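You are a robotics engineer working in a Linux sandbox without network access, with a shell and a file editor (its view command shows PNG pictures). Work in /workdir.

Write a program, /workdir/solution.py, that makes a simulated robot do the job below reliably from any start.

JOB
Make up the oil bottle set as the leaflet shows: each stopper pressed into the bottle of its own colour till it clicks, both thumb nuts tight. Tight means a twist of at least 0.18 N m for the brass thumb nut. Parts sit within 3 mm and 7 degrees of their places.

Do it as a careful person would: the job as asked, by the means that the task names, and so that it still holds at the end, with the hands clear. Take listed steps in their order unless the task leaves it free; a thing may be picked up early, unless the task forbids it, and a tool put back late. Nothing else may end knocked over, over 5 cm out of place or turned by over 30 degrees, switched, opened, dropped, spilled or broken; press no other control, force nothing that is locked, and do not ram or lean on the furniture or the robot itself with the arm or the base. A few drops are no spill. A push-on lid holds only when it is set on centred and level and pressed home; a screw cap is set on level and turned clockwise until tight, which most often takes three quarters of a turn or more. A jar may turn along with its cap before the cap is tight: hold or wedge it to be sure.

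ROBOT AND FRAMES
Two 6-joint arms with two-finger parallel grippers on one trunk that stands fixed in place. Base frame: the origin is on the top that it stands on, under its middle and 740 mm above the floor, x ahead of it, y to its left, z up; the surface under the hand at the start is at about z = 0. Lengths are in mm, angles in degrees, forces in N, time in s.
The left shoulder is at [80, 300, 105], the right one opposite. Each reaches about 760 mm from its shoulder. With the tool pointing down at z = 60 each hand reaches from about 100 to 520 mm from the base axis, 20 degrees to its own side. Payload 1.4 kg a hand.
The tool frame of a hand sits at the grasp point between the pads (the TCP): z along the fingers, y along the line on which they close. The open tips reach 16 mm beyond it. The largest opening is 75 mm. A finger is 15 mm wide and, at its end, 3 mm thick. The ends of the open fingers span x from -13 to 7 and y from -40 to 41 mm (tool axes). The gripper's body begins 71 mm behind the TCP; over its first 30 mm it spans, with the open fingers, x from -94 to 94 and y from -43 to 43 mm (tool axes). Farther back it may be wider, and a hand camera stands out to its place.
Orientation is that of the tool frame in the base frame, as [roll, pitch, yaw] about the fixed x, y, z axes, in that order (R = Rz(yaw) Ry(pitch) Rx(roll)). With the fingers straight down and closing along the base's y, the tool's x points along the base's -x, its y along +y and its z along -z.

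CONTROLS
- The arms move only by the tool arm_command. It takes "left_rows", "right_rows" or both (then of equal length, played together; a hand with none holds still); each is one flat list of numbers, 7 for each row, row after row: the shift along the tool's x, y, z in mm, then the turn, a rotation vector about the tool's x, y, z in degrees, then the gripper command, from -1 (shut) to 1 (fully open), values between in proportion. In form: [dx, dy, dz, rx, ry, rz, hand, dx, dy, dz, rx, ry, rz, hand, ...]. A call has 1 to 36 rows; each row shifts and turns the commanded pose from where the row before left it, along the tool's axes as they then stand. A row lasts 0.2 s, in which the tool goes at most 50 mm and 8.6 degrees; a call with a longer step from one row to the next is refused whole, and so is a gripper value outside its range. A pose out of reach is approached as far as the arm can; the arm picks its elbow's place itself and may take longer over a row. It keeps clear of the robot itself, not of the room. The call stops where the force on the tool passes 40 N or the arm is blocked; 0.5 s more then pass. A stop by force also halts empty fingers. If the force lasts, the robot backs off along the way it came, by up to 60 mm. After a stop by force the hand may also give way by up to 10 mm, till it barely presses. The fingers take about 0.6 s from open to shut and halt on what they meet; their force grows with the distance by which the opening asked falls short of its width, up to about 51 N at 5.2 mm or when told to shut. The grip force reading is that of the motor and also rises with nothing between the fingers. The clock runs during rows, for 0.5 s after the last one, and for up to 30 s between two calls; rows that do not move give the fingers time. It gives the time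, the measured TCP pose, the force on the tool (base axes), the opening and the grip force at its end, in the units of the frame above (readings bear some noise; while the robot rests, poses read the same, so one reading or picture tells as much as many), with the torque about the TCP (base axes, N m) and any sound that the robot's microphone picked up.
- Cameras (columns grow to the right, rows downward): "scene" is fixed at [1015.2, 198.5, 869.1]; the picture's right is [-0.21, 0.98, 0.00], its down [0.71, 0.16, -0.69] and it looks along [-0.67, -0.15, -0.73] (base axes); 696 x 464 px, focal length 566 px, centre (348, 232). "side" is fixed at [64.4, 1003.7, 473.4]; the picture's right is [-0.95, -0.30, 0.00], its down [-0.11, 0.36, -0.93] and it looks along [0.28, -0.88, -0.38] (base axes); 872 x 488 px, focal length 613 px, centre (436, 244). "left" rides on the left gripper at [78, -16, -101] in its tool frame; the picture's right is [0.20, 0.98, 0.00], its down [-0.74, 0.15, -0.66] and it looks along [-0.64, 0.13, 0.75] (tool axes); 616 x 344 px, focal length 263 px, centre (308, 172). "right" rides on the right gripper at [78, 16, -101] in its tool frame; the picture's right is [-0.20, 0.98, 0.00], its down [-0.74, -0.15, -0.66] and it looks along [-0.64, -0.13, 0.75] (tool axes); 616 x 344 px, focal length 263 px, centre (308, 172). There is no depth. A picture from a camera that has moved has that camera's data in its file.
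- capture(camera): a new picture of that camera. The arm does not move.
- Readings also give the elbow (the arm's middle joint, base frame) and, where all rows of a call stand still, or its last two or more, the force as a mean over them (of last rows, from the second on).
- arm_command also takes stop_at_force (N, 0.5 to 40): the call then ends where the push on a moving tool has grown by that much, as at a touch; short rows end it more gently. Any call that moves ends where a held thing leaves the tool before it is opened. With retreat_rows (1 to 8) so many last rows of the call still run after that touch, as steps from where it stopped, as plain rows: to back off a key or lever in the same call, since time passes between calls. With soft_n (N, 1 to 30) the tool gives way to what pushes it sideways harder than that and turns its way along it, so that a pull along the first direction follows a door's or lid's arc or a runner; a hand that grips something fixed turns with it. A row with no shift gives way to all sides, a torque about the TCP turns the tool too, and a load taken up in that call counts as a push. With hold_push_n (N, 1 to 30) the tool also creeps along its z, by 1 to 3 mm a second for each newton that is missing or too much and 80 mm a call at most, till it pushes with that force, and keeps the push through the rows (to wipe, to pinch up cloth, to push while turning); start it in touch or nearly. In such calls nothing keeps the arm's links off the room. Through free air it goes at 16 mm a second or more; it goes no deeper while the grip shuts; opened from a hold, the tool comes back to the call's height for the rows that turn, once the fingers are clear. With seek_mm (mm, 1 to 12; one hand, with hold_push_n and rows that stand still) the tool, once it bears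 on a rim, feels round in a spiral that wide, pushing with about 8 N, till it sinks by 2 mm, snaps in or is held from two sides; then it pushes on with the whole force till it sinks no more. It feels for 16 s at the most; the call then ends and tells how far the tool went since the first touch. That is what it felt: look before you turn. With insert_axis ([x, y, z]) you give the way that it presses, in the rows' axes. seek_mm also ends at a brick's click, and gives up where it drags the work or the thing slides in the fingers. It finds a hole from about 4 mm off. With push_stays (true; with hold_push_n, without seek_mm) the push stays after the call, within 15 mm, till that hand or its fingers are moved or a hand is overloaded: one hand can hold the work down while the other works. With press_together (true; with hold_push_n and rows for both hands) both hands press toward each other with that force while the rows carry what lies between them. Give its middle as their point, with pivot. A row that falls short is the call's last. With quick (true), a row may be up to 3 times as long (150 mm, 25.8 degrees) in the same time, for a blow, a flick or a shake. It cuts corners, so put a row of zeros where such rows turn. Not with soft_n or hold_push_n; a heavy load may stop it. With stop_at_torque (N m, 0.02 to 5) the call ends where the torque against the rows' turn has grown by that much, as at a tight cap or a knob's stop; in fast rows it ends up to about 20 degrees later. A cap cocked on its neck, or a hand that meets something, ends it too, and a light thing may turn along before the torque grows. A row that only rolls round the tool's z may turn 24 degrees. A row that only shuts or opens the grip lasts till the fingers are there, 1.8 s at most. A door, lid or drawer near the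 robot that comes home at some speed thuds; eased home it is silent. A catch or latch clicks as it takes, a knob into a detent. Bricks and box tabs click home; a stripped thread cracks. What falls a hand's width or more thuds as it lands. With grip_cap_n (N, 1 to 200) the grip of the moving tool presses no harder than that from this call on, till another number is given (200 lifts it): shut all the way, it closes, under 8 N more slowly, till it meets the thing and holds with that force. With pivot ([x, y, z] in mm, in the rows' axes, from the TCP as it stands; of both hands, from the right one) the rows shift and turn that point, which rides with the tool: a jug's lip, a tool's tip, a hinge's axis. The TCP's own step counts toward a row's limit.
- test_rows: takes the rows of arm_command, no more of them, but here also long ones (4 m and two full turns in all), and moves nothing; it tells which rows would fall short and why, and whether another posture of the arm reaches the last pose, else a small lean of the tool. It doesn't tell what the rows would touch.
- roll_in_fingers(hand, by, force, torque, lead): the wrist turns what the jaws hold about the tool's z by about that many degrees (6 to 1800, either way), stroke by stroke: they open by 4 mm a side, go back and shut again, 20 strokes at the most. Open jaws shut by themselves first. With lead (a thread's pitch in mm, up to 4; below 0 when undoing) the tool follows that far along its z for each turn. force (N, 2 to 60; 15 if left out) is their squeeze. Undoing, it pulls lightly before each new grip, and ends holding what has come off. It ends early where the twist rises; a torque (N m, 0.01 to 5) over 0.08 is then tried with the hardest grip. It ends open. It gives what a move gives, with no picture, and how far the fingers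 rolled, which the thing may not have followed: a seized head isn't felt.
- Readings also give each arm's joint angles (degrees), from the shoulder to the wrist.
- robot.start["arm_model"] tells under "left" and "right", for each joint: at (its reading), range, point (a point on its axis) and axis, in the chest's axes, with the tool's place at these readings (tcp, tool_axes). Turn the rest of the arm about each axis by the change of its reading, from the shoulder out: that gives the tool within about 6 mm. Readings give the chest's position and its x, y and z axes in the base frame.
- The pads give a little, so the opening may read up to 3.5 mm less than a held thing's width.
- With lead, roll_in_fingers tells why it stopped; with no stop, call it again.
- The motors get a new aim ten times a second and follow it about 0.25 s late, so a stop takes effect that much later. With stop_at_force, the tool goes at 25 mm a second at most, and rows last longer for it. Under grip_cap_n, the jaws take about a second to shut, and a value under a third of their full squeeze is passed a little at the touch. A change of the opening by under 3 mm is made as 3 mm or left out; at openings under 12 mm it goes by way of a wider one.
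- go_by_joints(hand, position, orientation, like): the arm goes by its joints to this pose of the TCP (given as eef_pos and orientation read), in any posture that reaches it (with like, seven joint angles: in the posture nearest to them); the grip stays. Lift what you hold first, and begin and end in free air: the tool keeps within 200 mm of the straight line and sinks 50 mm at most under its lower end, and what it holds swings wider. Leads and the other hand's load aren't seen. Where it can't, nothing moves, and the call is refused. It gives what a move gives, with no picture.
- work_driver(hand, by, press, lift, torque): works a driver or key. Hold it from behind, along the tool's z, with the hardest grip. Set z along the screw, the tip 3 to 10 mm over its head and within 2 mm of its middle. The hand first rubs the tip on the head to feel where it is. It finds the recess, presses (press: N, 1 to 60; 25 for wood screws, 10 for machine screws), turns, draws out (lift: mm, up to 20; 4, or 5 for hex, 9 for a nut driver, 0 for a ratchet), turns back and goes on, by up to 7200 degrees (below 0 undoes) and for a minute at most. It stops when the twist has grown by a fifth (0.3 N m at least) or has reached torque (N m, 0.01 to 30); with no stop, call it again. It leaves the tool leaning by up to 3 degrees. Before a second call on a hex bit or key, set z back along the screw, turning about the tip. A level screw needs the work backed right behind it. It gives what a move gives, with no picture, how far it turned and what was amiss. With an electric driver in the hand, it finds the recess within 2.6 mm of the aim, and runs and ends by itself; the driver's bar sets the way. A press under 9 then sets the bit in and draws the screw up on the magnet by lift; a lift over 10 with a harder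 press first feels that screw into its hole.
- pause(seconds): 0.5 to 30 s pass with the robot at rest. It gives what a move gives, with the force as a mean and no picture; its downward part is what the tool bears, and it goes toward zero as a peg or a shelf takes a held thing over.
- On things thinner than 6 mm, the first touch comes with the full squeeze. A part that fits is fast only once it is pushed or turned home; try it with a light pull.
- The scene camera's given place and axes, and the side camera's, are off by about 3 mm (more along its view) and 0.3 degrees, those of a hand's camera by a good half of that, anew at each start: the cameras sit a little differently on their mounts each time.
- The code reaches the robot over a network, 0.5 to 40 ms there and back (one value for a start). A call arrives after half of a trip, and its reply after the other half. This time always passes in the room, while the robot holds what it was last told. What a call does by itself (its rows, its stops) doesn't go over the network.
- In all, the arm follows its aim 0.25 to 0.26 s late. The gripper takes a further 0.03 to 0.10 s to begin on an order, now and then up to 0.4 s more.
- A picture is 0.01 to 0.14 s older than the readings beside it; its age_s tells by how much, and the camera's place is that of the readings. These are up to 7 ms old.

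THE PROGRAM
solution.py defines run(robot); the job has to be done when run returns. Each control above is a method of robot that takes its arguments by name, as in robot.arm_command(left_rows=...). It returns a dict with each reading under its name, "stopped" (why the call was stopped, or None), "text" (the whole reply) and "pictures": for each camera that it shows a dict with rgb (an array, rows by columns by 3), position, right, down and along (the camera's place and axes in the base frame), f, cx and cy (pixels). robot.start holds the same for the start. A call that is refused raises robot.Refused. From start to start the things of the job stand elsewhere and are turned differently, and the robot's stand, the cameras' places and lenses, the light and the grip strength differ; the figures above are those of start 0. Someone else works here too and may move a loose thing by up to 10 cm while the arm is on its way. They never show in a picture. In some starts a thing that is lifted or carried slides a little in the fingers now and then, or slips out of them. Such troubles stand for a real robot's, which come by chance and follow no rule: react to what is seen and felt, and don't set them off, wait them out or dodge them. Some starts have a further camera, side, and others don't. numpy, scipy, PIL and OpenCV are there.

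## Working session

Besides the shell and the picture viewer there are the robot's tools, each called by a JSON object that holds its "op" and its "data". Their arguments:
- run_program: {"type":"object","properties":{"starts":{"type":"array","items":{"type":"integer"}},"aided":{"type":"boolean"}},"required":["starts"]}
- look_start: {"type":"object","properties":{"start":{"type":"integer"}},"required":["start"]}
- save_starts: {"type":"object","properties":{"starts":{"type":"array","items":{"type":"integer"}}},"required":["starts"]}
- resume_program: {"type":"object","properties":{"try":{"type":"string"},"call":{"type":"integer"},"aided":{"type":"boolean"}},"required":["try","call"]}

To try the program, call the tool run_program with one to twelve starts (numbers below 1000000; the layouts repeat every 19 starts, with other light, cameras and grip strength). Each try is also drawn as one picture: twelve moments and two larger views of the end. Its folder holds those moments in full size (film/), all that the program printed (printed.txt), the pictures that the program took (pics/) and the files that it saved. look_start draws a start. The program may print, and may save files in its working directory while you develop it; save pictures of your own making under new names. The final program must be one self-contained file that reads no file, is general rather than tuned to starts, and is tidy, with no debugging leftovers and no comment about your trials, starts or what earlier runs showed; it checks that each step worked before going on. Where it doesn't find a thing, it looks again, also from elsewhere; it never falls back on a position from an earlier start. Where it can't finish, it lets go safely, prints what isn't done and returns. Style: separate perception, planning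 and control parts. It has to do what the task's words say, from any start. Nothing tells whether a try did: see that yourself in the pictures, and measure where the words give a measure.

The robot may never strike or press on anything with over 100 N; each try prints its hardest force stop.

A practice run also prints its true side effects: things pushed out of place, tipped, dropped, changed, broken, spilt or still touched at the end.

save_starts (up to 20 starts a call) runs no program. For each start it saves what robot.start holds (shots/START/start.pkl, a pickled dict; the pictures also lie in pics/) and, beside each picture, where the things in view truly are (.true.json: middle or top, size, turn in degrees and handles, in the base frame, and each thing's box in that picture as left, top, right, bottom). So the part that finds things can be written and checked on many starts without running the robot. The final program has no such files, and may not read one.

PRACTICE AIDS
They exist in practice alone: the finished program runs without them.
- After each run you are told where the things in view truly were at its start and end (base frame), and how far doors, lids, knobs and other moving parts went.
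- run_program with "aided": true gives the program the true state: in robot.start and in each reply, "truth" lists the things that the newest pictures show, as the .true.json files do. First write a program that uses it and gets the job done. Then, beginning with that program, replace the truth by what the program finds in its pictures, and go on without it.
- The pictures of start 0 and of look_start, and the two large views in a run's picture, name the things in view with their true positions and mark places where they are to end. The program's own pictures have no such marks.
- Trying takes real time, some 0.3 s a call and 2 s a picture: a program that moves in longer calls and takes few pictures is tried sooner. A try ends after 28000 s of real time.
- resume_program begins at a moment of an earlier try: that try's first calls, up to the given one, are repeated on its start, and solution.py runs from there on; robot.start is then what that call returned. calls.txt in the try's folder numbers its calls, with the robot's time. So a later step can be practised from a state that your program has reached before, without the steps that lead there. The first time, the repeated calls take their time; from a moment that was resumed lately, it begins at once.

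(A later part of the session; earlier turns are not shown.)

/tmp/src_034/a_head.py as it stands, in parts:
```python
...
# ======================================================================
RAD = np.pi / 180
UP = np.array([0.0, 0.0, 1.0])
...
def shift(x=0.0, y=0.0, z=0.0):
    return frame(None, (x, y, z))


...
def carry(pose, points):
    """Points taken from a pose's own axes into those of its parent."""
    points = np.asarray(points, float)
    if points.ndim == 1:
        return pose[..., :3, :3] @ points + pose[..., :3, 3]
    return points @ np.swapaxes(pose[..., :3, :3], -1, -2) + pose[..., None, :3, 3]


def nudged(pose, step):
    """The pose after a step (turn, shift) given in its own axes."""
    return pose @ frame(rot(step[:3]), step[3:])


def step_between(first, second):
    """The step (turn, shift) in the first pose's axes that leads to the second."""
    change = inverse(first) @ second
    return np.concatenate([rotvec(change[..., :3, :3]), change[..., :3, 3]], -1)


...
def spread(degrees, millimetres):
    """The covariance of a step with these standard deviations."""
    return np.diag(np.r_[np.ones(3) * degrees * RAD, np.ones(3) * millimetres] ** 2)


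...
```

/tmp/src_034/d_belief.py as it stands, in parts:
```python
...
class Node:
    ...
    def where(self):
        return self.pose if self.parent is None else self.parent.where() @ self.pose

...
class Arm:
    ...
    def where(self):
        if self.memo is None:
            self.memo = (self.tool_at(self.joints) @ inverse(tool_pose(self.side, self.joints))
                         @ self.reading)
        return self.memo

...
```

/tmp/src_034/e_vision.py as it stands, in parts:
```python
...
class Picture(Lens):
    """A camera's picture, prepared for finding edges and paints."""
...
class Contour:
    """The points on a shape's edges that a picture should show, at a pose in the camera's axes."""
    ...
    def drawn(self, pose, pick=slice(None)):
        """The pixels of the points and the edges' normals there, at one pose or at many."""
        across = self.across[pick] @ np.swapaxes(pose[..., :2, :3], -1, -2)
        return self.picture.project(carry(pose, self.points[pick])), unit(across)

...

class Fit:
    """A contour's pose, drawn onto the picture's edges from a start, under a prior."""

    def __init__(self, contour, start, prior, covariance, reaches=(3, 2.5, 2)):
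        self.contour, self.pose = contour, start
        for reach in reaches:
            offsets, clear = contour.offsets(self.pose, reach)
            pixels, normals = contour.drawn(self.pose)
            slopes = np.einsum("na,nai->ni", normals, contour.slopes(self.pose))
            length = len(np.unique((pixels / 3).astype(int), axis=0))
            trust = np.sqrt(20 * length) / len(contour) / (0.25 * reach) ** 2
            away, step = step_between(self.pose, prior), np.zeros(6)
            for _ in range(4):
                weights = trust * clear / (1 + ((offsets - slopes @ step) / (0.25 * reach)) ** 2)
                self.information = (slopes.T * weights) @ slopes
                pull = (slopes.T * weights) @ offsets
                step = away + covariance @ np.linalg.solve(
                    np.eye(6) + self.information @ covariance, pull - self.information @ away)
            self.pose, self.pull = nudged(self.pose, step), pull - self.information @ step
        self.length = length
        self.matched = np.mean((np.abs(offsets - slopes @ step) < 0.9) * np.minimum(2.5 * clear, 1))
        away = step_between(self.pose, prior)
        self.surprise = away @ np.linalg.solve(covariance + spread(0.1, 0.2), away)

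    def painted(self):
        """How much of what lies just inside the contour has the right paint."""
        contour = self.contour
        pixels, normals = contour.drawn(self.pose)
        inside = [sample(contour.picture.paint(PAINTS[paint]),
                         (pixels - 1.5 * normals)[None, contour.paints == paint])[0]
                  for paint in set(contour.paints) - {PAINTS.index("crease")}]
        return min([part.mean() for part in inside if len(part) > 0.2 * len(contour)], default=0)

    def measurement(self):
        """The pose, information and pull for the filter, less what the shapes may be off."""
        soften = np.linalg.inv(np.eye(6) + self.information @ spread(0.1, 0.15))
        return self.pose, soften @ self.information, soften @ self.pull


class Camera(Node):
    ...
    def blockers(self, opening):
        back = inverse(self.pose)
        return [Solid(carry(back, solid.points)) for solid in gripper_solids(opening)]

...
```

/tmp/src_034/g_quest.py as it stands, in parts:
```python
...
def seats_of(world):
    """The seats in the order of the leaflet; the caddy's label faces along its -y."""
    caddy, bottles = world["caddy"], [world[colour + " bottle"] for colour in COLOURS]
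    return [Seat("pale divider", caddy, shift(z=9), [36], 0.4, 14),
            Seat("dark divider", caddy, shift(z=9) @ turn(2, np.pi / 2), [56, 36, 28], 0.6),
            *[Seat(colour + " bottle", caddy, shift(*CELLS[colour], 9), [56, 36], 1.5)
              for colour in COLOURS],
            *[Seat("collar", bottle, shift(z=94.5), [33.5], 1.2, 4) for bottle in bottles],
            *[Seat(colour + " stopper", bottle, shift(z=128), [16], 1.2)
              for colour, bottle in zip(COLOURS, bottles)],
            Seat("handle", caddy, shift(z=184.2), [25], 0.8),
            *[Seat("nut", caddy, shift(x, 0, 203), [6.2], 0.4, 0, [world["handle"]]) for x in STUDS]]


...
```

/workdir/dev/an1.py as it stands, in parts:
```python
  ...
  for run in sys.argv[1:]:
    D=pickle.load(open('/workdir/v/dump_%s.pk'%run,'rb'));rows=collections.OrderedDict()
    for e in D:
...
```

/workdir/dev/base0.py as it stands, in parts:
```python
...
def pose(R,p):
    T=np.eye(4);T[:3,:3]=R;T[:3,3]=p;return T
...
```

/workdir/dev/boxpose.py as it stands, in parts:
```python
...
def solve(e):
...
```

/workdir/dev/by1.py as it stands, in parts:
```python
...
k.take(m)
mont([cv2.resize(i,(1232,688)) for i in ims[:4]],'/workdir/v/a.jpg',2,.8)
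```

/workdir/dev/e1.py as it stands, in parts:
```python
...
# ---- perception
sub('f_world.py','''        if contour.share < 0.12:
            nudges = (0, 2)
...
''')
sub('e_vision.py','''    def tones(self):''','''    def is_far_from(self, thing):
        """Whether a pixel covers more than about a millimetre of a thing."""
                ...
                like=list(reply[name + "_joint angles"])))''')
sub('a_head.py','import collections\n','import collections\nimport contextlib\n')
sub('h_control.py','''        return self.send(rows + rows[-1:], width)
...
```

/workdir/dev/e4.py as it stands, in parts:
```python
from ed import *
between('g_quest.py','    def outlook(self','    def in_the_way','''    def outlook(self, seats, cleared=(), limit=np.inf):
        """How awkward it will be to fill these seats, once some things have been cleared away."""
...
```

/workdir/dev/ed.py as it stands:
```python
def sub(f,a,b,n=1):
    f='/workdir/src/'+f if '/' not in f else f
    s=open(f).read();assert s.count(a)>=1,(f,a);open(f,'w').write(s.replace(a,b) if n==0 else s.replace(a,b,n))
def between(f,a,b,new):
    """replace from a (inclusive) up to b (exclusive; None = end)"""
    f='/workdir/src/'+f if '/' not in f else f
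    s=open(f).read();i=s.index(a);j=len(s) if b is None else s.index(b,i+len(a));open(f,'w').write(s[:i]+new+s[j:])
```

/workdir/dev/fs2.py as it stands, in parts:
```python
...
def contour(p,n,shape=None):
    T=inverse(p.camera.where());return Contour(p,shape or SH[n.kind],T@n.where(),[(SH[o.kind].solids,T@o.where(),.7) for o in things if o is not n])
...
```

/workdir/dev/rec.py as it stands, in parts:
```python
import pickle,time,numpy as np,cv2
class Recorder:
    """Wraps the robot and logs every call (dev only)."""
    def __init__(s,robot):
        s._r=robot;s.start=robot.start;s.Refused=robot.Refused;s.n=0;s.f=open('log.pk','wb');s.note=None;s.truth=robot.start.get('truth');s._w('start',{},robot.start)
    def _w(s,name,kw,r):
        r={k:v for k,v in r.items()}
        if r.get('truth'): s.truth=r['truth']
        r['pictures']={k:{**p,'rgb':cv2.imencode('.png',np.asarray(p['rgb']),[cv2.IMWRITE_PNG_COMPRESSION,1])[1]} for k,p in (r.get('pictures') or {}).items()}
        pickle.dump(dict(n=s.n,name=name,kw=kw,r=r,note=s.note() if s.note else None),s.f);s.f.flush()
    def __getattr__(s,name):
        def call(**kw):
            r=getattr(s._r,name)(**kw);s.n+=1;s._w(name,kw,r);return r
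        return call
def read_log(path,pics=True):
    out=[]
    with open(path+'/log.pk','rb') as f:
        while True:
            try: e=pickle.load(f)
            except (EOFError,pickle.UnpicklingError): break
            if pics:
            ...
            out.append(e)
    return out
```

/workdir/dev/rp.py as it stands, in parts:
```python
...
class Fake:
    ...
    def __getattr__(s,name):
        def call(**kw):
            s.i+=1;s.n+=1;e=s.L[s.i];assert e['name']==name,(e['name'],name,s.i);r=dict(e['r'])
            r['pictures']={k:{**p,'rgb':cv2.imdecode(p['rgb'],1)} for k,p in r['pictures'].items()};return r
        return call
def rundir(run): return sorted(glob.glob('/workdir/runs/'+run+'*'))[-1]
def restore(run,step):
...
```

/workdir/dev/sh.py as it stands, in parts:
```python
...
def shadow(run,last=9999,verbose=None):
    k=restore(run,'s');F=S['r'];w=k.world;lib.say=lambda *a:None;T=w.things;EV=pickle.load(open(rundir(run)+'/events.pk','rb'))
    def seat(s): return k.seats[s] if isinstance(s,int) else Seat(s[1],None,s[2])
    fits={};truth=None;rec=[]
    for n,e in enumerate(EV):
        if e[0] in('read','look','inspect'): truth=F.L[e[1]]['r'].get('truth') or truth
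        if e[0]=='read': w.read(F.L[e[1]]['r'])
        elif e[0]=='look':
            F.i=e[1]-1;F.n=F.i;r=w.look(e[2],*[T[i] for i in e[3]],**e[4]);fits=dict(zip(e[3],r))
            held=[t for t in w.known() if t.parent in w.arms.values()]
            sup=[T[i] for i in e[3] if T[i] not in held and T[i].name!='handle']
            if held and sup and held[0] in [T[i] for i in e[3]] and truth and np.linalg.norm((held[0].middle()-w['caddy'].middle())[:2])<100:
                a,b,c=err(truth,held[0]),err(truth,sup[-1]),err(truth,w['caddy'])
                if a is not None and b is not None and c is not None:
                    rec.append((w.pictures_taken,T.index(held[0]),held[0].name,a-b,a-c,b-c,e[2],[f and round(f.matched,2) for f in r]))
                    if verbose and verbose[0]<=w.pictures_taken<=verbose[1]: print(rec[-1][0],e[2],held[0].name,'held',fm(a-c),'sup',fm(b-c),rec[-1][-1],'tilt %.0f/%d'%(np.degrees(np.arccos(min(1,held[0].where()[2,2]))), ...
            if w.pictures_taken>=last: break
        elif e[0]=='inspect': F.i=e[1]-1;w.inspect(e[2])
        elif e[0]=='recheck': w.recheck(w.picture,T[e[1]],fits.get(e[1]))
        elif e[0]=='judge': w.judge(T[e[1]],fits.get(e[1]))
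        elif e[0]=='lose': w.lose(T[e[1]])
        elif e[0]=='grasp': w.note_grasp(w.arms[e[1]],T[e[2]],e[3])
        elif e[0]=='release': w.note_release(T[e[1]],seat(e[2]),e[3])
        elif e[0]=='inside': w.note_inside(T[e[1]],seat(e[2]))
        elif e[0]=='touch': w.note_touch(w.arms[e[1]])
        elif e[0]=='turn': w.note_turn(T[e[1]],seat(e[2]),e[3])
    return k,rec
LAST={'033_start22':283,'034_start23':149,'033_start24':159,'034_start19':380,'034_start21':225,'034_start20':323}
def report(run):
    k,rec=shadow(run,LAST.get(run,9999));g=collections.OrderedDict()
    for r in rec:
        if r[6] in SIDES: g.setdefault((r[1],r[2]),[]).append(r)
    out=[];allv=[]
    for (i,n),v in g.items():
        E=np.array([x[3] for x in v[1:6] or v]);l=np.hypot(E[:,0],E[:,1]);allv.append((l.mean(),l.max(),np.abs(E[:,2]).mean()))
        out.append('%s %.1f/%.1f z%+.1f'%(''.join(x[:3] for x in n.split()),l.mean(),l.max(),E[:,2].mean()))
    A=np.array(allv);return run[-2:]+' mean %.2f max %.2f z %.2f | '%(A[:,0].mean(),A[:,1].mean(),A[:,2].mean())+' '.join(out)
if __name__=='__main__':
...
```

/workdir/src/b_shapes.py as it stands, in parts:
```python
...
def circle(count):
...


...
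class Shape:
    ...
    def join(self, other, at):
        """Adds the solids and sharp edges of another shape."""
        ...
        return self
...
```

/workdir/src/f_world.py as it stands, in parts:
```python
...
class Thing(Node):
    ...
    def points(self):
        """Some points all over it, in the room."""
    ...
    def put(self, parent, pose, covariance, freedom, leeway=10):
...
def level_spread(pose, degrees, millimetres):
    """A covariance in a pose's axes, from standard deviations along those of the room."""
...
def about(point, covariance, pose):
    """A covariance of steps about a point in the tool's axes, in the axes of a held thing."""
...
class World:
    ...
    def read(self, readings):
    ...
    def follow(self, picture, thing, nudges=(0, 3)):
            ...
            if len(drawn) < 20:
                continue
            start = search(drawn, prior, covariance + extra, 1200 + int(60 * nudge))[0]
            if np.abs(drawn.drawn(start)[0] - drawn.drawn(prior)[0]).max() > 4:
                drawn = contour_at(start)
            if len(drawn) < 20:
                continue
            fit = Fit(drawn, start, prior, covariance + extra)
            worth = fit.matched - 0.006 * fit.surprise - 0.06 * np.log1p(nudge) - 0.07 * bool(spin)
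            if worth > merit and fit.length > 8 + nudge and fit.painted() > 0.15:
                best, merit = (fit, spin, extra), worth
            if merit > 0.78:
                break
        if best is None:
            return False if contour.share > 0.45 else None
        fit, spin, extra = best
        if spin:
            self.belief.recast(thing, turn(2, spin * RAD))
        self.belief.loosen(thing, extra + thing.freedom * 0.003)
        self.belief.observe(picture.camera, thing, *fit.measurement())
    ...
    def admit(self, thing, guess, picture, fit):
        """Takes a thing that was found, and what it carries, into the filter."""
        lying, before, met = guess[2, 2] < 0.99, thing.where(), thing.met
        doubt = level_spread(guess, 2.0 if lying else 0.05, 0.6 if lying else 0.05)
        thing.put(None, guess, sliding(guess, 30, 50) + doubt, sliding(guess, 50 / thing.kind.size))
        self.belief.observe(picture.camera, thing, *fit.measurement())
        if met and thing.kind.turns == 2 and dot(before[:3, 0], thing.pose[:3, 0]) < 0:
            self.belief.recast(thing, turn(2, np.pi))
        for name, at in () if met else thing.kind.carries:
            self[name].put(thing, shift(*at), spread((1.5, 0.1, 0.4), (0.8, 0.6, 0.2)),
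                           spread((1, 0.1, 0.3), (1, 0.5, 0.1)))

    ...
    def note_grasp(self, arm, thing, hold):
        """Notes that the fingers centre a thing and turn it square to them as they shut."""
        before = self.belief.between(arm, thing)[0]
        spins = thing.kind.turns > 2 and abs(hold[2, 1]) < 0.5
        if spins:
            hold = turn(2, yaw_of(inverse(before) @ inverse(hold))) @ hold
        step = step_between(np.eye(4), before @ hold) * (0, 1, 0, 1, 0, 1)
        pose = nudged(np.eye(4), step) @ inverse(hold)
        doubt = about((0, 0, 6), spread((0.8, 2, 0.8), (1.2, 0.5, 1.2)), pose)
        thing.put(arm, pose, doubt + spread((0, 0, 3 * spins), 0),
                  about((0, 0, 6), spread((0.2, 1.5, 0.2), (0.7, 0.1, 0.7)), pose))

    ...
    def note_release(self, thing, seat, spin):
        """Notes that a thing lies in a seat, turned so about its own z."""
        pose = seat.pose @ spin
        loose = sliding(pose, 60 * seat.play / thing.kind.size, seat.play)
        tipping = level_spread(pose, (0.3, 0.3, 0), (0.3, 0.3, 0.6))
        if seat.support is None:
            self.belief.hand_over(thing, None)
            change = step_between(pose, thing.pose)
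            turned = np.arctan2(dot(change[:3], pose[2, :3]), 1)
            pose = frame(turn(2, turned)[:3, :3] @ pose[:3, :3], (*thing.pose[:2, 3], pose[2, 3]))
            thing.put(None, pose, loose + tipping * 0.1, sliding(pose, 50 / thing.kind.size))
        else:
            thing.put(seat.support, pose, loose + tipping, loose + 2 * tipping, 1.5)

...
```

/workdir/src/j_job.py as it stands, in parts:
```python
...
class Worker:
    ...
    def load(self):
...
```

```bash
cd /workdir; cat > dev/zo.py <<'E'
"""zo.py 'run:p:name,...' : zoomed overlays of a thing from the dumps"""
from rp import *
ims=[];C={}
for it in sys.argv[1].split(','):
    run,p,name=it.split(':');run='034_start'+run
    if run not in C: C[run]=(pickle.load(open('/workdir/v/dump_%s.pk'%run,'rb')),read_log(rundir(run),False),restore(run,'s').world)
    D,L,w=C[run];e=[e for e in D if e['p']==int(p) and name in e['name']][-1]
    d=dict(L[e['i']]['r']['pictures'][e['cam']]);d['rgb']=cv2.imdecode(d['rgb'],1);cam=w.cameras[e['cam']]
    pic=Picture(d,cam,cam.blockers(e['opening']));c=Contour(pic,KINDS[e['name']].shape,e['after'],[(KINDS[n],P) for i,n,P,_ in e['things'] if i!=e['idx']])
    u=c.drawn(e['after'])[0];m=(u.min(0)+u.max(0))/2;h=np.ptp(u,axis=0).max()/2+8;Z=230/h
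    M=np.array([[Z,0,230-Z*m[0]],[0,Z,230-Z*m[1]]]);im=cv2.warpAffine((255*(pic.rgb/255)**.6).astype(np.uint8),M,(460,460),flags=cv2.INTER_CUBIC)
    for q in u: cv2.circle(im,tuple(np.round(q*Z+M[:,2]).astype(int)),1,(0,255,255),-1)
    cv2.putText(im,it+' %.2f'%(e['fit'][0] if e['fit'] else 0),(4,16),0,.55,(255,255,0),2);ims.append(im[...,::-1])
ims+=[ims[0]*0]*(-len(ims)%4);cv2.imwrite('/workdir/v/a.jpg',np.vstack([np.hstack(ims[k:k+4]) for k in range(0,len(ims),4)]),[1,90])
E
python dev/zo.py "20:49:black b,20:56:black b,20:115:black b,20:116:black b,20:178:black b,21:200:black b,21:73:green b,20:141:green b"
```

```text
Traceback (most recent call last):
  File "/workdir/dev/zo.py", line 7, in <module>
    D,L,w=C[run];e=[e for e in D if e['p']==int(p) and name in e['name']][-1]
                   ~~~~~~~~~~~~~~~~~~~~~~~~~~~~~~~~~~~~~~~~~~~~~~~~~~~~~~^^^^
IndexError: list index out of range
```

View /workdir/v/a.jpg

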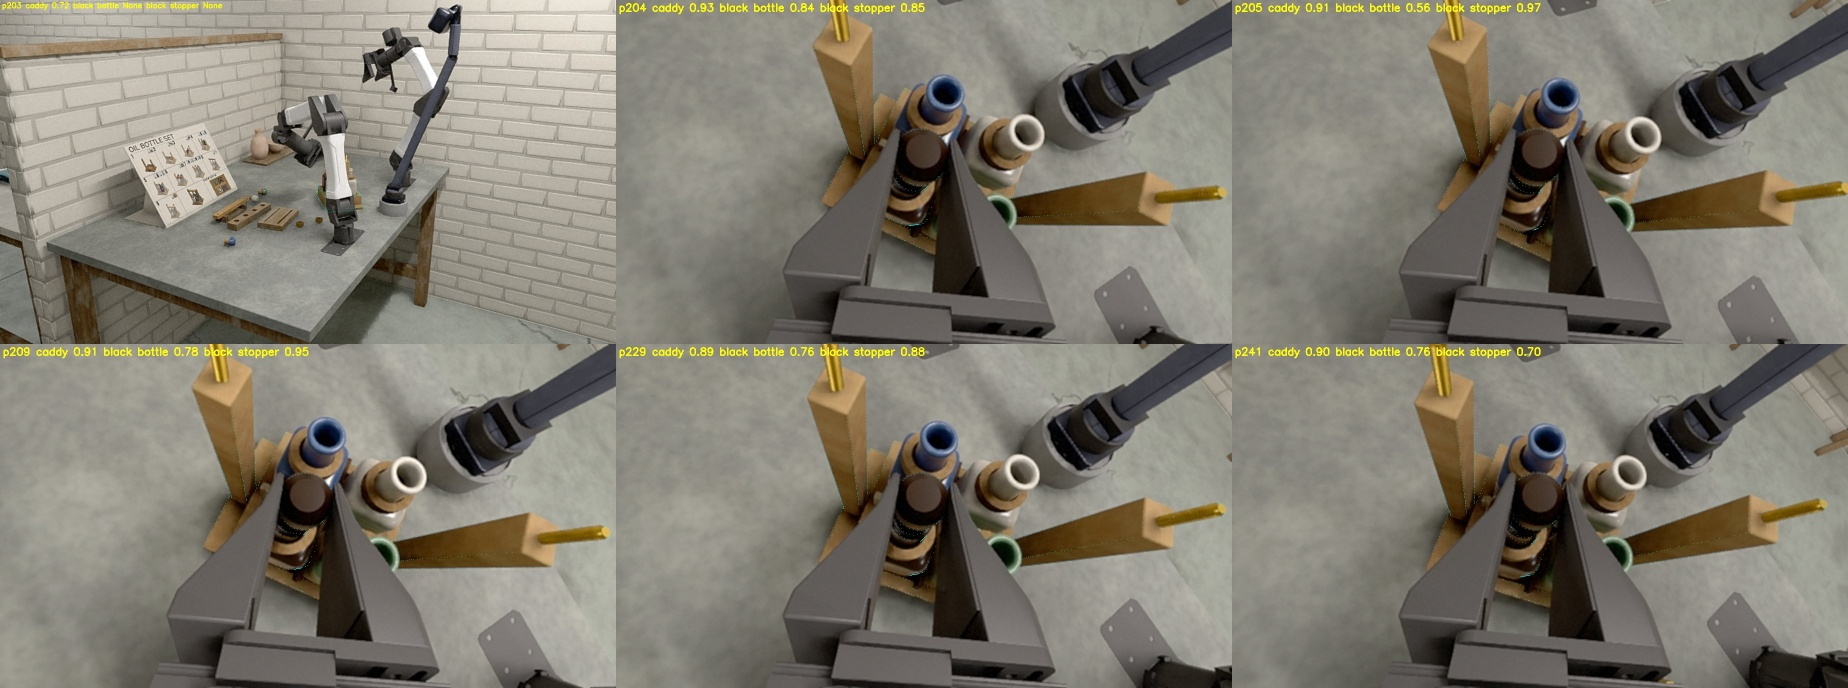

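```bash
cd /workdir; sed -i "s/e=\[e for e in D if e\['p'\]==int(p) and name in e\['name'\]\]\[-1\]/e=min([e for e in D if e['cam'] in SIDES and e['fit'] and name in e['name']],key=lambda e:abs(e['p']-int(p)))/" dev/zo.py; python dev/zo.py "20:49:black b,20:56:black b,20:114:black b,20:116:black b,20:178:black b,21:200:black b,21:73:green b,20:139:green b" && echo ok
```

```text
ok
```

View /workdir/v/a.jpg

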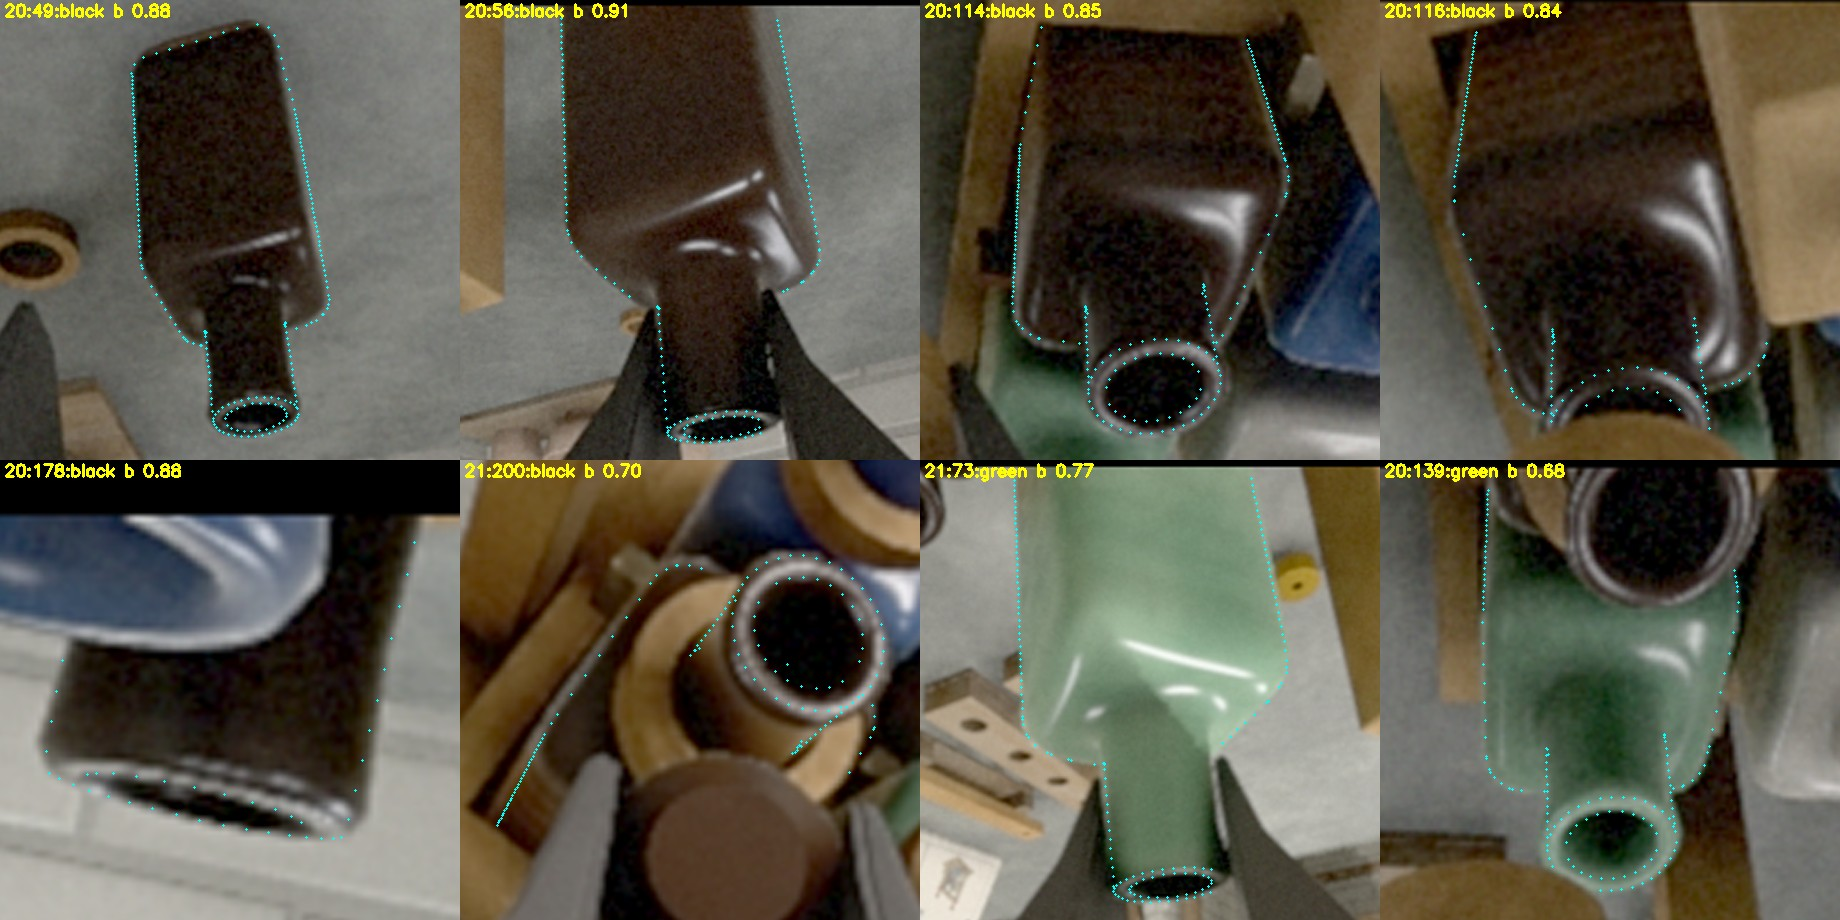

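```bash
cd /workdir; cat > /tmp/e.py <<'E'
import sys; sys.path.insert(0,'/workdir/dev')
from ed import *
between('e_vision.py','class Fit:','    def painted','''class Fit:
    """A contour's pose, drawn onto the picture's edges from a start, under a prior.

    Blur and shading make a silhouette look a little too wide or too narrow, which is not to be
    taken for nearness; so its swelling, in pixels, is fitted along."""

    def __init__(self, contour, start, prior, covariance, reaches=(3, 2.5, 2)):
        self.contour, self.pose = contour, start
        scale = contour.picture.focal / np.linalg.norm(carry(start, contour.points.mean(0)))
        swelling = P['s0'] ** 2 + (P['s1'] * scale) ** 2
        doubt = block_diag(covariance, swelling)
        for reach in reaches:
            offsets, clear = contour.offsets(self.pose, reach)
            pixels, normals = contour.drawn(self.pose)
            slopes = np.c_[np.einsum("na,nai->ni", normals, contour.slopes(self.pose)), contour.outer]
            self.length = len(np.unique((pixels / 3).astype(int), axis=0))
            trust = np.sqrt(P['trust'] * self.length) / len(contour) / (0.25 * reach) ** 2
            away, step = np.r_[step_between(self.pose, prior), 0], np.zeros(7)
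            for _ in range(4):
                weights = trust * clear / (1 + ((offsets - slopes @ step) / (0.25 * reach)) ** 2)
                information, pull = (slopes.T * weights) @ slopes, (slopes.T * weights) @ offsets
                step = away + doubt @ np.linalg.solve(np.eye(7) + information @ doubt,
                                                      pull - information @ away)
            self.pose = nudged(self.pose, step[:6])
        share = information[:6, 6] / (information[6, 6] + 1 / swelling)
        self.information = information[:6, :6] - np.outer(share, information[6, :6])
        self.pull = pull[:6] - share * pull[6] - self.information @ step[:6]
        self.matched = np.mean((np.abs(offsets - slopes @ step) < 0.9) * np.minimum(2.5 * clear, 1))
        away = step_between(self.pose, prior)
        self.surprise = away @ np.linalg.solve(covariance + spread(0.1, 0.2), away)

''')
sub('f_world.py',"0.06 * np.log1p(nudge) - 0.07 * bool(spin)","0.06 * np.log1p(nudge) - 0.07 * bool(spin)\n            worth -= P['jump'] * bool(nudge and (thing.parent or contour.share < 0.3))")
sub('f_world.py',"if merit > 0.78:","if merit > 0.78 - P['jump'] * bool(thing.parent):")
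sub('f_world.py',"thing.put(seat.support, pose, loose + tipping, loose + 2 * tipping, 1.5)","thing.put(seat.support, pose, loose + tipping * P['tip'], loose + P['tipf'] * tipping, P['lee'])")
sub('f_world.py',"level_spread(guess, 2.0 if lying else 0.05, 0.6 if lying else 0.05)","level_spread(guess, P['ly'] if lying else 0.05, P['lz'] if lying else 0.05)")
sub('f_world.py',"""        doubt = about((0, 0, 6), spread((0.8, 2, 0.8), (1.2, 0.5, 1.2)), pose)
        thing.put(arm, pose, doubt + spread((0, 0, 3 * spins), 0),
                  about((0, 0, 6), spread((0.2, 1.5, 0.2), (0.7, 0.1, 0.7)), pose))""","""        doubt = about((0, 0, 6), spread(P['gr'], P['gt']), pose)
        freedom = spread((0.2, P['fr'], 0.2), (P['fi'], 0.1, P['fi']))
        for way in arm.where()[2, :3], pose[:3, 2]:
            freedom[3:, 3:] += P['fg'] * np.outer(*[way * (1, 0, 1)] * 2)
        thing.put(arm, pose, doubt + spread((0, 0, 3 * spins), 0), about((0, 0, 6), freedom, pose))""")
sub('e_vision.py',"spread(0.1, 0.15))\n        return self.pose","spread(*P['soft']))\n        return self.pose")
sub('a_head.py','RAD = np.pi / 180',"P=dict(s0=0.01,s1=0,trust=20,jump=0,tip=1,tipf=2,lee=1.5,ly=2,lz=0.6,gr=(0.8,2,0.8),gt=(1.2,0.5,1.2),fr=1.5,fi=0.7,fg=0,soft=(0.1,0.15))\nRAD = np.pi / 180")
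sub('g_quest.py','shift(z=94.5), [33.5], 1.2, 4)','shift(z=91.5), [36.5], 1.2, 6)')
E
python /tmp/e.py; python - <<'E'
s=open('/workdir/dev/sh.py').read()
s=s.replace("    fits={};truth=None","    k.seats=seats_of(w)\n    fits={};truth=None")
s=s[:s.index("    A=np.array(allv)")]+'''    return run,allv,out,[n.split()[-1] for i,n in g]
def job(a):
    lib.P.update(a[1]);return report(a[0])
if __name__=='__main__':
    import multiprocessing as mp
    runs=os.environ.get('RUNS','034_start19 034_start20 034_start21 033_start22 034_start23 033_start24').split();base=dict(getattr(lib,'P',{}));lib.P=getattr(lib,'P',{})
    for v in sys.argv[1:] or ['']:
        with mp.Pool(2) as p: R=p.map(job,[(r,{**base,**eval('dict(%s)'%v)}) for r in runs],1)
        A=np.vstack([r[1] for r in R]);N=np.array(sum([r[3] for r in R],[]))
        print(v,'=> mean %.2f max %.2f z %.2f worst'%tuple(A.mean(0)),np.sort(A[:,1])[-4:].round(1),' '.join('%s %.2f'%(n[:3],A[N==n,0].mean()) for n in sorted(set(N))),flush=True)
        if os.environ.get('V'):
            for r in R: print('  ',r[0][-2:],' '.join(r[2]))
'''
open('/workdir/dev/sh.py','w').write(s)
E
time python dev/sh.py "" "s0=.3,s1=.12" "jump=.12" "jump=.12,tip=.2,tipf=0,lee=1,ly=.5,lz=.3,fi=.25,fg=.3" "s0=.3,s1=.12,jump=.12,tip=.2,tipf=0,lee=1,ly=.5,lz=.3,fi=.25,fg=.3"
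```

```text
 => mean 1.25 max 1.75 z 0.73 worst [ 4.7  5.1  7.4 11.6] bot 1.36 col 0.84 div 0.72 han 0.84 nut 3.26 sto 1.92
s0=.3,s1=.12 => mean 1.15 max 1.59 z 0.65 worst [4.2 5.4 7.8 8.6] bot 1.04 col 0.78 div 0.79 han 0.92 nut 2.65 sto 2.40
jump=.12 => mean 0.95 max 1.29 z 0.67 worst [3.1 3.1 3.1 3.4] bot 1.31 col 0.68 div 0.80 han 0.85 nut 0.88 sto 1.00
jump=.12,tip=.2,tipf=0,lee=1,ly=.5,lz=.3,fi=.25,fg=.3 => mean 0.93 max 1.27 z 0.72 worst [2.8 3.1 3.3 3.3] bot 1.28 col 0.65 div 0.79 han 0.90 nut 0.77 sto 1.00
s0=.3,s1=.12,jump=.12,tip=.2,tipf=0,lee=1,ly=.5,lz=.3,fi=.25,fg=.3 => mean 0.90 max 1.25 z 0.68 worst [2.7 2.8 2.8 4.8] bot 0.96 col 0.64 div 0.83 han 0.92 nut 0.97 sto 1.64
real	5m41.771s
user	10m30.291s
sys	0m4.274s
```

```bash
cd /workdir; sed -i "s/^P=dict.*/P=dict(s0=.3,s1=.12,trust=20,jump=.12,tip=.2,tipf=0,lee=1,ly=.5,lz=.3,gr=(0.8,2,0.8),gt=(1.2,0.5,1.2),fr=1.5,fi=.25,fg=.3,soft=(0.1,0.15))/" src/a_head.py; V=1 python dev/sh.py "" "s0=.2,s1=.05" | cut -c1-420; python - <<'E'
import sys;sys.path.insert(0,'/workdir/dev')
from sh import *
shadow('034_start19',245,(220,245));print();shadow('034_start21',212,(199,212))
E
```

```text
 => mean 0.90 max 1.25 z 0.68 worst [2.7 2.8 2.8 4.8] bot 0.96 col 0.64 div 0.83 han 0.92 nut 0.97 sto 1.64
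   19 paldiv 0.6/0.8 z+0.5 dardiv 1.1/1.7 z+0.1 blabot 2.1/2.3 z-0.7 grebot 0.3/0.5 z+0.3 blubot 0.5/1.1 z-0.4 whibot 0.6/1.1 z+0.7 col 0.7/1.1 z+0.4 col 0.4/0.6 z+0.6 col 0.4/0.5 z+0.9 col 0.8/1.1 z+0.6 blasto 1.3/2.6 z+1.1 gresto 1.0/1.2 z-0.3 han 0.6/1.4 z+0.6 nut 0.6/1.0 z-0.3 nut 1.5/1.5 z-0.2
   20 paldiv 1.3/1.6 z+1.1 dardiv 0.9/1.1 z+0.6 blabot 1.4/1.9 z-0.0 grebot 1.1/1.5 z-0.1 blubot 0.8/1.2 z-0.0 whibot 1.2/1.6 z+0.9 col 0.4/0.7 z+0.3 col 0.7/0.8 z-0.5 col 0.3/0.5 z+0.6 col 0.6/0.9 z+0.3 blasto 1.2/1.4 z-0.0 gresto 1.0/1.3 z+1.5 han 1.1/2.1 z+1.0 nut 0.6/1.0 z-1.0 nut 2.0/2.7 z+0.1
   21 paldiv 0.8/1.0 z+1.3 dardiv 0.8/1.1 z-0.3 blabot 1.9/2.4 z-0.9 grebot 1.5/1.7 z+0.5 blubot 0.7/0.8 z-0.3 whibot 0.6/0.7 z+0.9 col 1.1/1.2 z+0.7 col 0.3/0.4 z+0.9 col 0.5/0.7 z+0.5 col 0.5/0.7 z-0.3 blasto 4.3/4.8 z+1.0
   22 paldiv 1.2/1.3 z+0.8 dardiv 0.8/1.2 z+0.6 blabot 1.0/2.8 z+0.0 grebot 0.7/1.2 z+0.4 blubot 0.5/0.9 z-0.2 whibot 1.4/1.9 z-0.2 col 0.5/0.7 z+0.3 col 0.3/0.4 z+0.7 col 0.8/1.1 z+1.1 col 0.5/0.9 z+0.9 blasto 2.1/2.8 z+0.9 gresto 0.5/0.9 z+1.8 han 1.0/1.3 z+1.1 nut 0.3/0.5 z+1.0
   23 paldiv 0.4/0.8 z+1.7 dardiv 0.9/1.1 z-0.0 blabot 1.3/1.6 z-0.1 grebot 1.0/1.5 z+0.1 blubot 0.9/1.0 z+0.5 whibot 0.7/1.1 z-0.1 col 1.8/1.9 z+1.7 col 0.3/0.6 z+0.2 col 0.7/1.0 z+0.8
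   24 paldiv 0.5/0.7 z+1.6 dardiv 0.5/0.7 z-0.5 blabot 0.6/0.8 z+0.4 grebot 0.6/0.9 z+0.5 blubot 1.0/1.6 z+0.5 whibot 0.5/0.8 z+0.5 col 0.8/1.2 z+0.7 col 0.6/0.7 z+1.0 col 1.0/1.2 z+1.4 col 0.8/1.0 z+1.5
s0=.2,s1=.05 => mean 0.85 max 1.18 z 0.70 worst [2.2 2.3 2.5 2.7] bot 1.05 col 0.60 div 0.80 han 0.92 nut 0.86 sto 1.05
   19 paldiv 0.6/0.8 z+0.6 dardiv 1.1/1.7 z+0.1 blabot 2.3/2.5 z-0.9 grebot 0.4/0.6 z-0.8 blubot 0.6/1.2 z-0.6 whibot 0.6/1.1 z+0.6 col 0.6/1.0 z+0.4 col 0.4/0.6 z+0.6 col 0.4/0.5 z+0.9 col 0.8/1.0 z+0.4 blasto 1.6/2.3 z+1.0 gresto 1.0/1.2 z-0.3 han 0.6/1.4 z+0.6 nut 0.6/1.0 z-0.1 nut 1.3/1.5 z-0.2
   20 paldiv 1.2/1.5 z+1.0 dardiv 0.9/1.1 z+0.6 blabot 1.5/2.0 z-0.1 grebot 1.2/1.6 z-0.2 blubot 1.4/2.2 z-0.5 whibot 1.2/1.6 z+1.0 col 0.4/0.8 z+0.3 col 0.7/0.8 z-0.4 col 0.3/0.5 z+0.5 col 0.6/0.9 z+0.2 blasto 1.0/1.2 z-0.2 gresto 1.2/1.6 z+1.6 han 1.1/2.0 z+1.0 nut 0.5/0.9 z-0.9 nut 1.5/2.0 z+0.2
   21 paldiv 0.7/0.9 z+1.3 dardiv 0.9/1.1 z-0.1 blabot 2.4/2.7 z-1.1 grebot 1.8/1.9 z+0.3 blubot 0.8/1.0 z-1.2 whibot 0.6/0.7 z+1.0 col 1.1/1.2 z+0.7 col 0.3/0.4 z+0.8 col 0.5/0.8 z+0.3 col 0.5/0.7 z-0.3 blasto 0.7/0.8 z+2.4
   22 paldiv 1.0/1.2 z+0.8 dardiv 0.8/1.2 z+0.7 blabot 0.9/1.6 z-0.2 grebot 0.8/1.3 z+0.1 blubot 0.5/0.8 z-0.6 whibot 1.5/2.0 z-0.3 col 0.5/0.7 z+0.3 col 0.4/0.8 z+0.4 col 0.8/1.0 z+1.0 col 0.4/0.8 z+0.8 blasto 1.4/2.0 z+0.5 gresto 0.6/1.0 z+2.5 han 1.0/1.4 z+0.8 nut 0.3/0.6 z+1.0
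   23 paldiv 0.3/0.6 z+1.8 dardiv 0.9/1.1 z-0.1 blabot 1.7/2.0 z-0.4 grebot 0.8/1.4 z+0.2 blubot 0.8/0.9 z+0.4 whibot 0.6/1.0 z-0.1 col 0.7/0.7 z+1.3 col 0.4/0.6 z+0.2 col 0.8/1.0 z+0.7
   24 paldiv 0.5/0.7 z+1.6 dardiv 0.5/0.8 z-0.4 blabot 0.7/0.9 z+0.0 grebot 0.6/0.9 z+0.4 blubot 1.0/1.6 z+0.1 whibot 0.5/0.9 z+0.4 col 0.8/1.2 z+0.7 col 0.6/0.7 z+0.9 col 1.0/1.2 z+1.2 col 0.8/1.0 z+1.3
223 left black stopper held [-0.8 -0.2 0.5] sup [-0.8 -0.2 -0.4] [None, np.float32(0.79), np.float32(0.7)] tilt 16/10
224 scene black stopper held [-0.8 -0.2 0.5] sup [-0.8 -0.2 -0.4] [np.float32(0.83), np.float32(0.83), None] tilt 16/10
225 side black stopper held [-0.2 0.9 0.6] sup [-0.8 -0.2 -0.4] [np.float32(0.94), np.float32(0.96), np.float32(0.67)] tilt 15/10
226 left black stopper held [-0.1 0.3 0.7] sup [-0.8 -0.2 -0.3] [np.float32(0.74), np.float32(0.82), np.float32(0.7)] tilt 16/10
227 left black stopper held [-0.4 0.1 1.0] sup [-0.7 -0.2 -0.2] [np.float32(0.79), np.float32(0.92), np.float32(0.75)] tilt 16/10
228 scene black stopper held [-0.4 0.2 1.0] sup [-0.7 -0.2 -0.2] [np.float32(0.82), None, None] tilt 16/10
229 side black stopper held [-0.3 0.3 1.0] sup [-0.8 -0.3 -0.2] [np.float32(0.95), np.float32(0.89), np.float32(0.61)] tilt 16/10
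230 left black stopper held [-0.2 0.5 0.7] sup [1.2 2.7 -1.2] [np.float32(0.77), None, np.float32(0.78)] tilt 18/8
231 scene black stopper held [-0.2 0.5 0.7] sup [1.2 2.7 -1.2] [np.float32(0.82), None, None] tilt 18/8
232 side black stopper held [-0.3 0.3 0.7] sup [1.2 2.7 -1.2] [np.float32(0.97), np.float32(0.55), np.float32(0.69)] tilt 18/8
238 left black stopper held [0.1 1.3 0.7] sup [0.2 0.3 -0.2] [np.float32(0.78), None, np.float32(0.74)] tilt 32/6
239 scene black stopper held [0.1 1.3 0.7] sup [-0.0 -0.4 -0.2] [np.float32(0.89), np.float32(0.86), False] tilt 32/6
240 side black stopper held [0.1 1.3 0.7] sup [-0.2 -0.6 -0.2] [np.float32(0.93), np.float32(0.96), False] tilt 32/6
241 left black stopper held [0.7 1.2 0.2] sup [-0.5 0.1 -0.2] [np.float32(0.81), np.float32(0.75), np.float32(0.75)] tilt 29/3
242 left black stopper held [0.6 1.1 0.9] sup [-0.6 0.4 -0.2] [np.float32(0.83), np.float32(0.87), np.float32(0.72)] tilt 23/3
243 left black stopper held [0.2 1.2 0.3] sup [-0.6 0.4 -0.2] [np.float32(0.84), None, np.float32(0.68)] tilt 28/2
244 left black stopper held [0.4 0.9 0.5] sup [-0.6 0.4 -0.2] [np.float32(0.81), np.float32(0.67), np.float32(0.79)] tilt 30/3
245 left black stopper held [0.4 1.0 0.5] sup [-0.6 0.3 -0.2] [np.float32(0.82), np.float32(0.67), np.float32(0.81)] tilt 30/3

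201 left black stopper held [-2.1 -2.6 1.5] sup [-0.3 1.0 -0.5] [np.float32(0.92), np.float32(0.8), np.float32(0.74)] tilt 20/4
202 scene black stopper held [-2.1 -2.8 0.4] sup [-0.2 1.0 -0.5] [np.float32(0.88), np.float32(0.88), np.float32(0.61)] tilt 20/4
203 side black stopper held [-2.1 -2.8 0.4] sup [-0.2 1.0 -0.5] [np.float32(0.72), None, None] tilt 20/4
204 left black stopper held [-1.9 -2.6 0.9] sup [-0.3 1.0 -0.5] [np.float32(0.91), np.float32(0.65), np.float32(0.76)] tilt 21/4
205 left black stopper held [-2.1 -2.8 0.4] sup [-0.4 0.8 -0.5] [np.float32(0.91), np.float32(0.82), np.float32(0.78)] tilt 23/3
206 left black stopper held [-2.1 -2.8 0.3] sup [-0.4 0.8 -0.5] [np.float32(0.89), np.float32(0.84), np.float32(0.75)] tilt 23/3
207 scene black stopper held [-2.1 -2.8 0.3] sup [-0.4 0.8 -0.5] [np.float32(0.92), np.float32(0.7), False] tilt 23/3
208 side black stopper held [-2.1 -2.8 0.2] sup [-0.4 0.8 -0.5] [np.float32(0.75), None, None] tilt 23/3
209 left black stopper held [-2.4 -3.5 0.3] sup [-0.4 0.8 -0.5] [np.float32(0.9), np.float32(0.74), np.float32(0.72)] tilt 21/4
210 left black stopper held [-2.5 -3.6 0.6] sup [-0.4 0.7 -0.6] [np.float32(0.89), np.float32(0.77), np.float32(0.82)] tilt 22/4
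211 left black stopper held [-2.2 -3.6 -0.3] sup [0.5 2.6 -1.6] [np.float32(0.92), np.float32(0.68), np.float32(0.79)] tilt 24/4
212 left black stopper held [-2.2 -3.6 -0.3] sup [0.4 2.5 -1.6] [np.float32(0.91), np.float32(0.68), np.float32(0.79)] tilt 24/4
```

```bash
cd /workdir; python dev/zo.py "21:198:black s,21:199:black s,21:204:black s,19:215:black s,19:223:black s,19:265:green s,19:273:green s,19:293:blue s,19:298:blue s,19:306:white s,19:312:white s,20:183:black s" && echo ok
```

```text
ok
```

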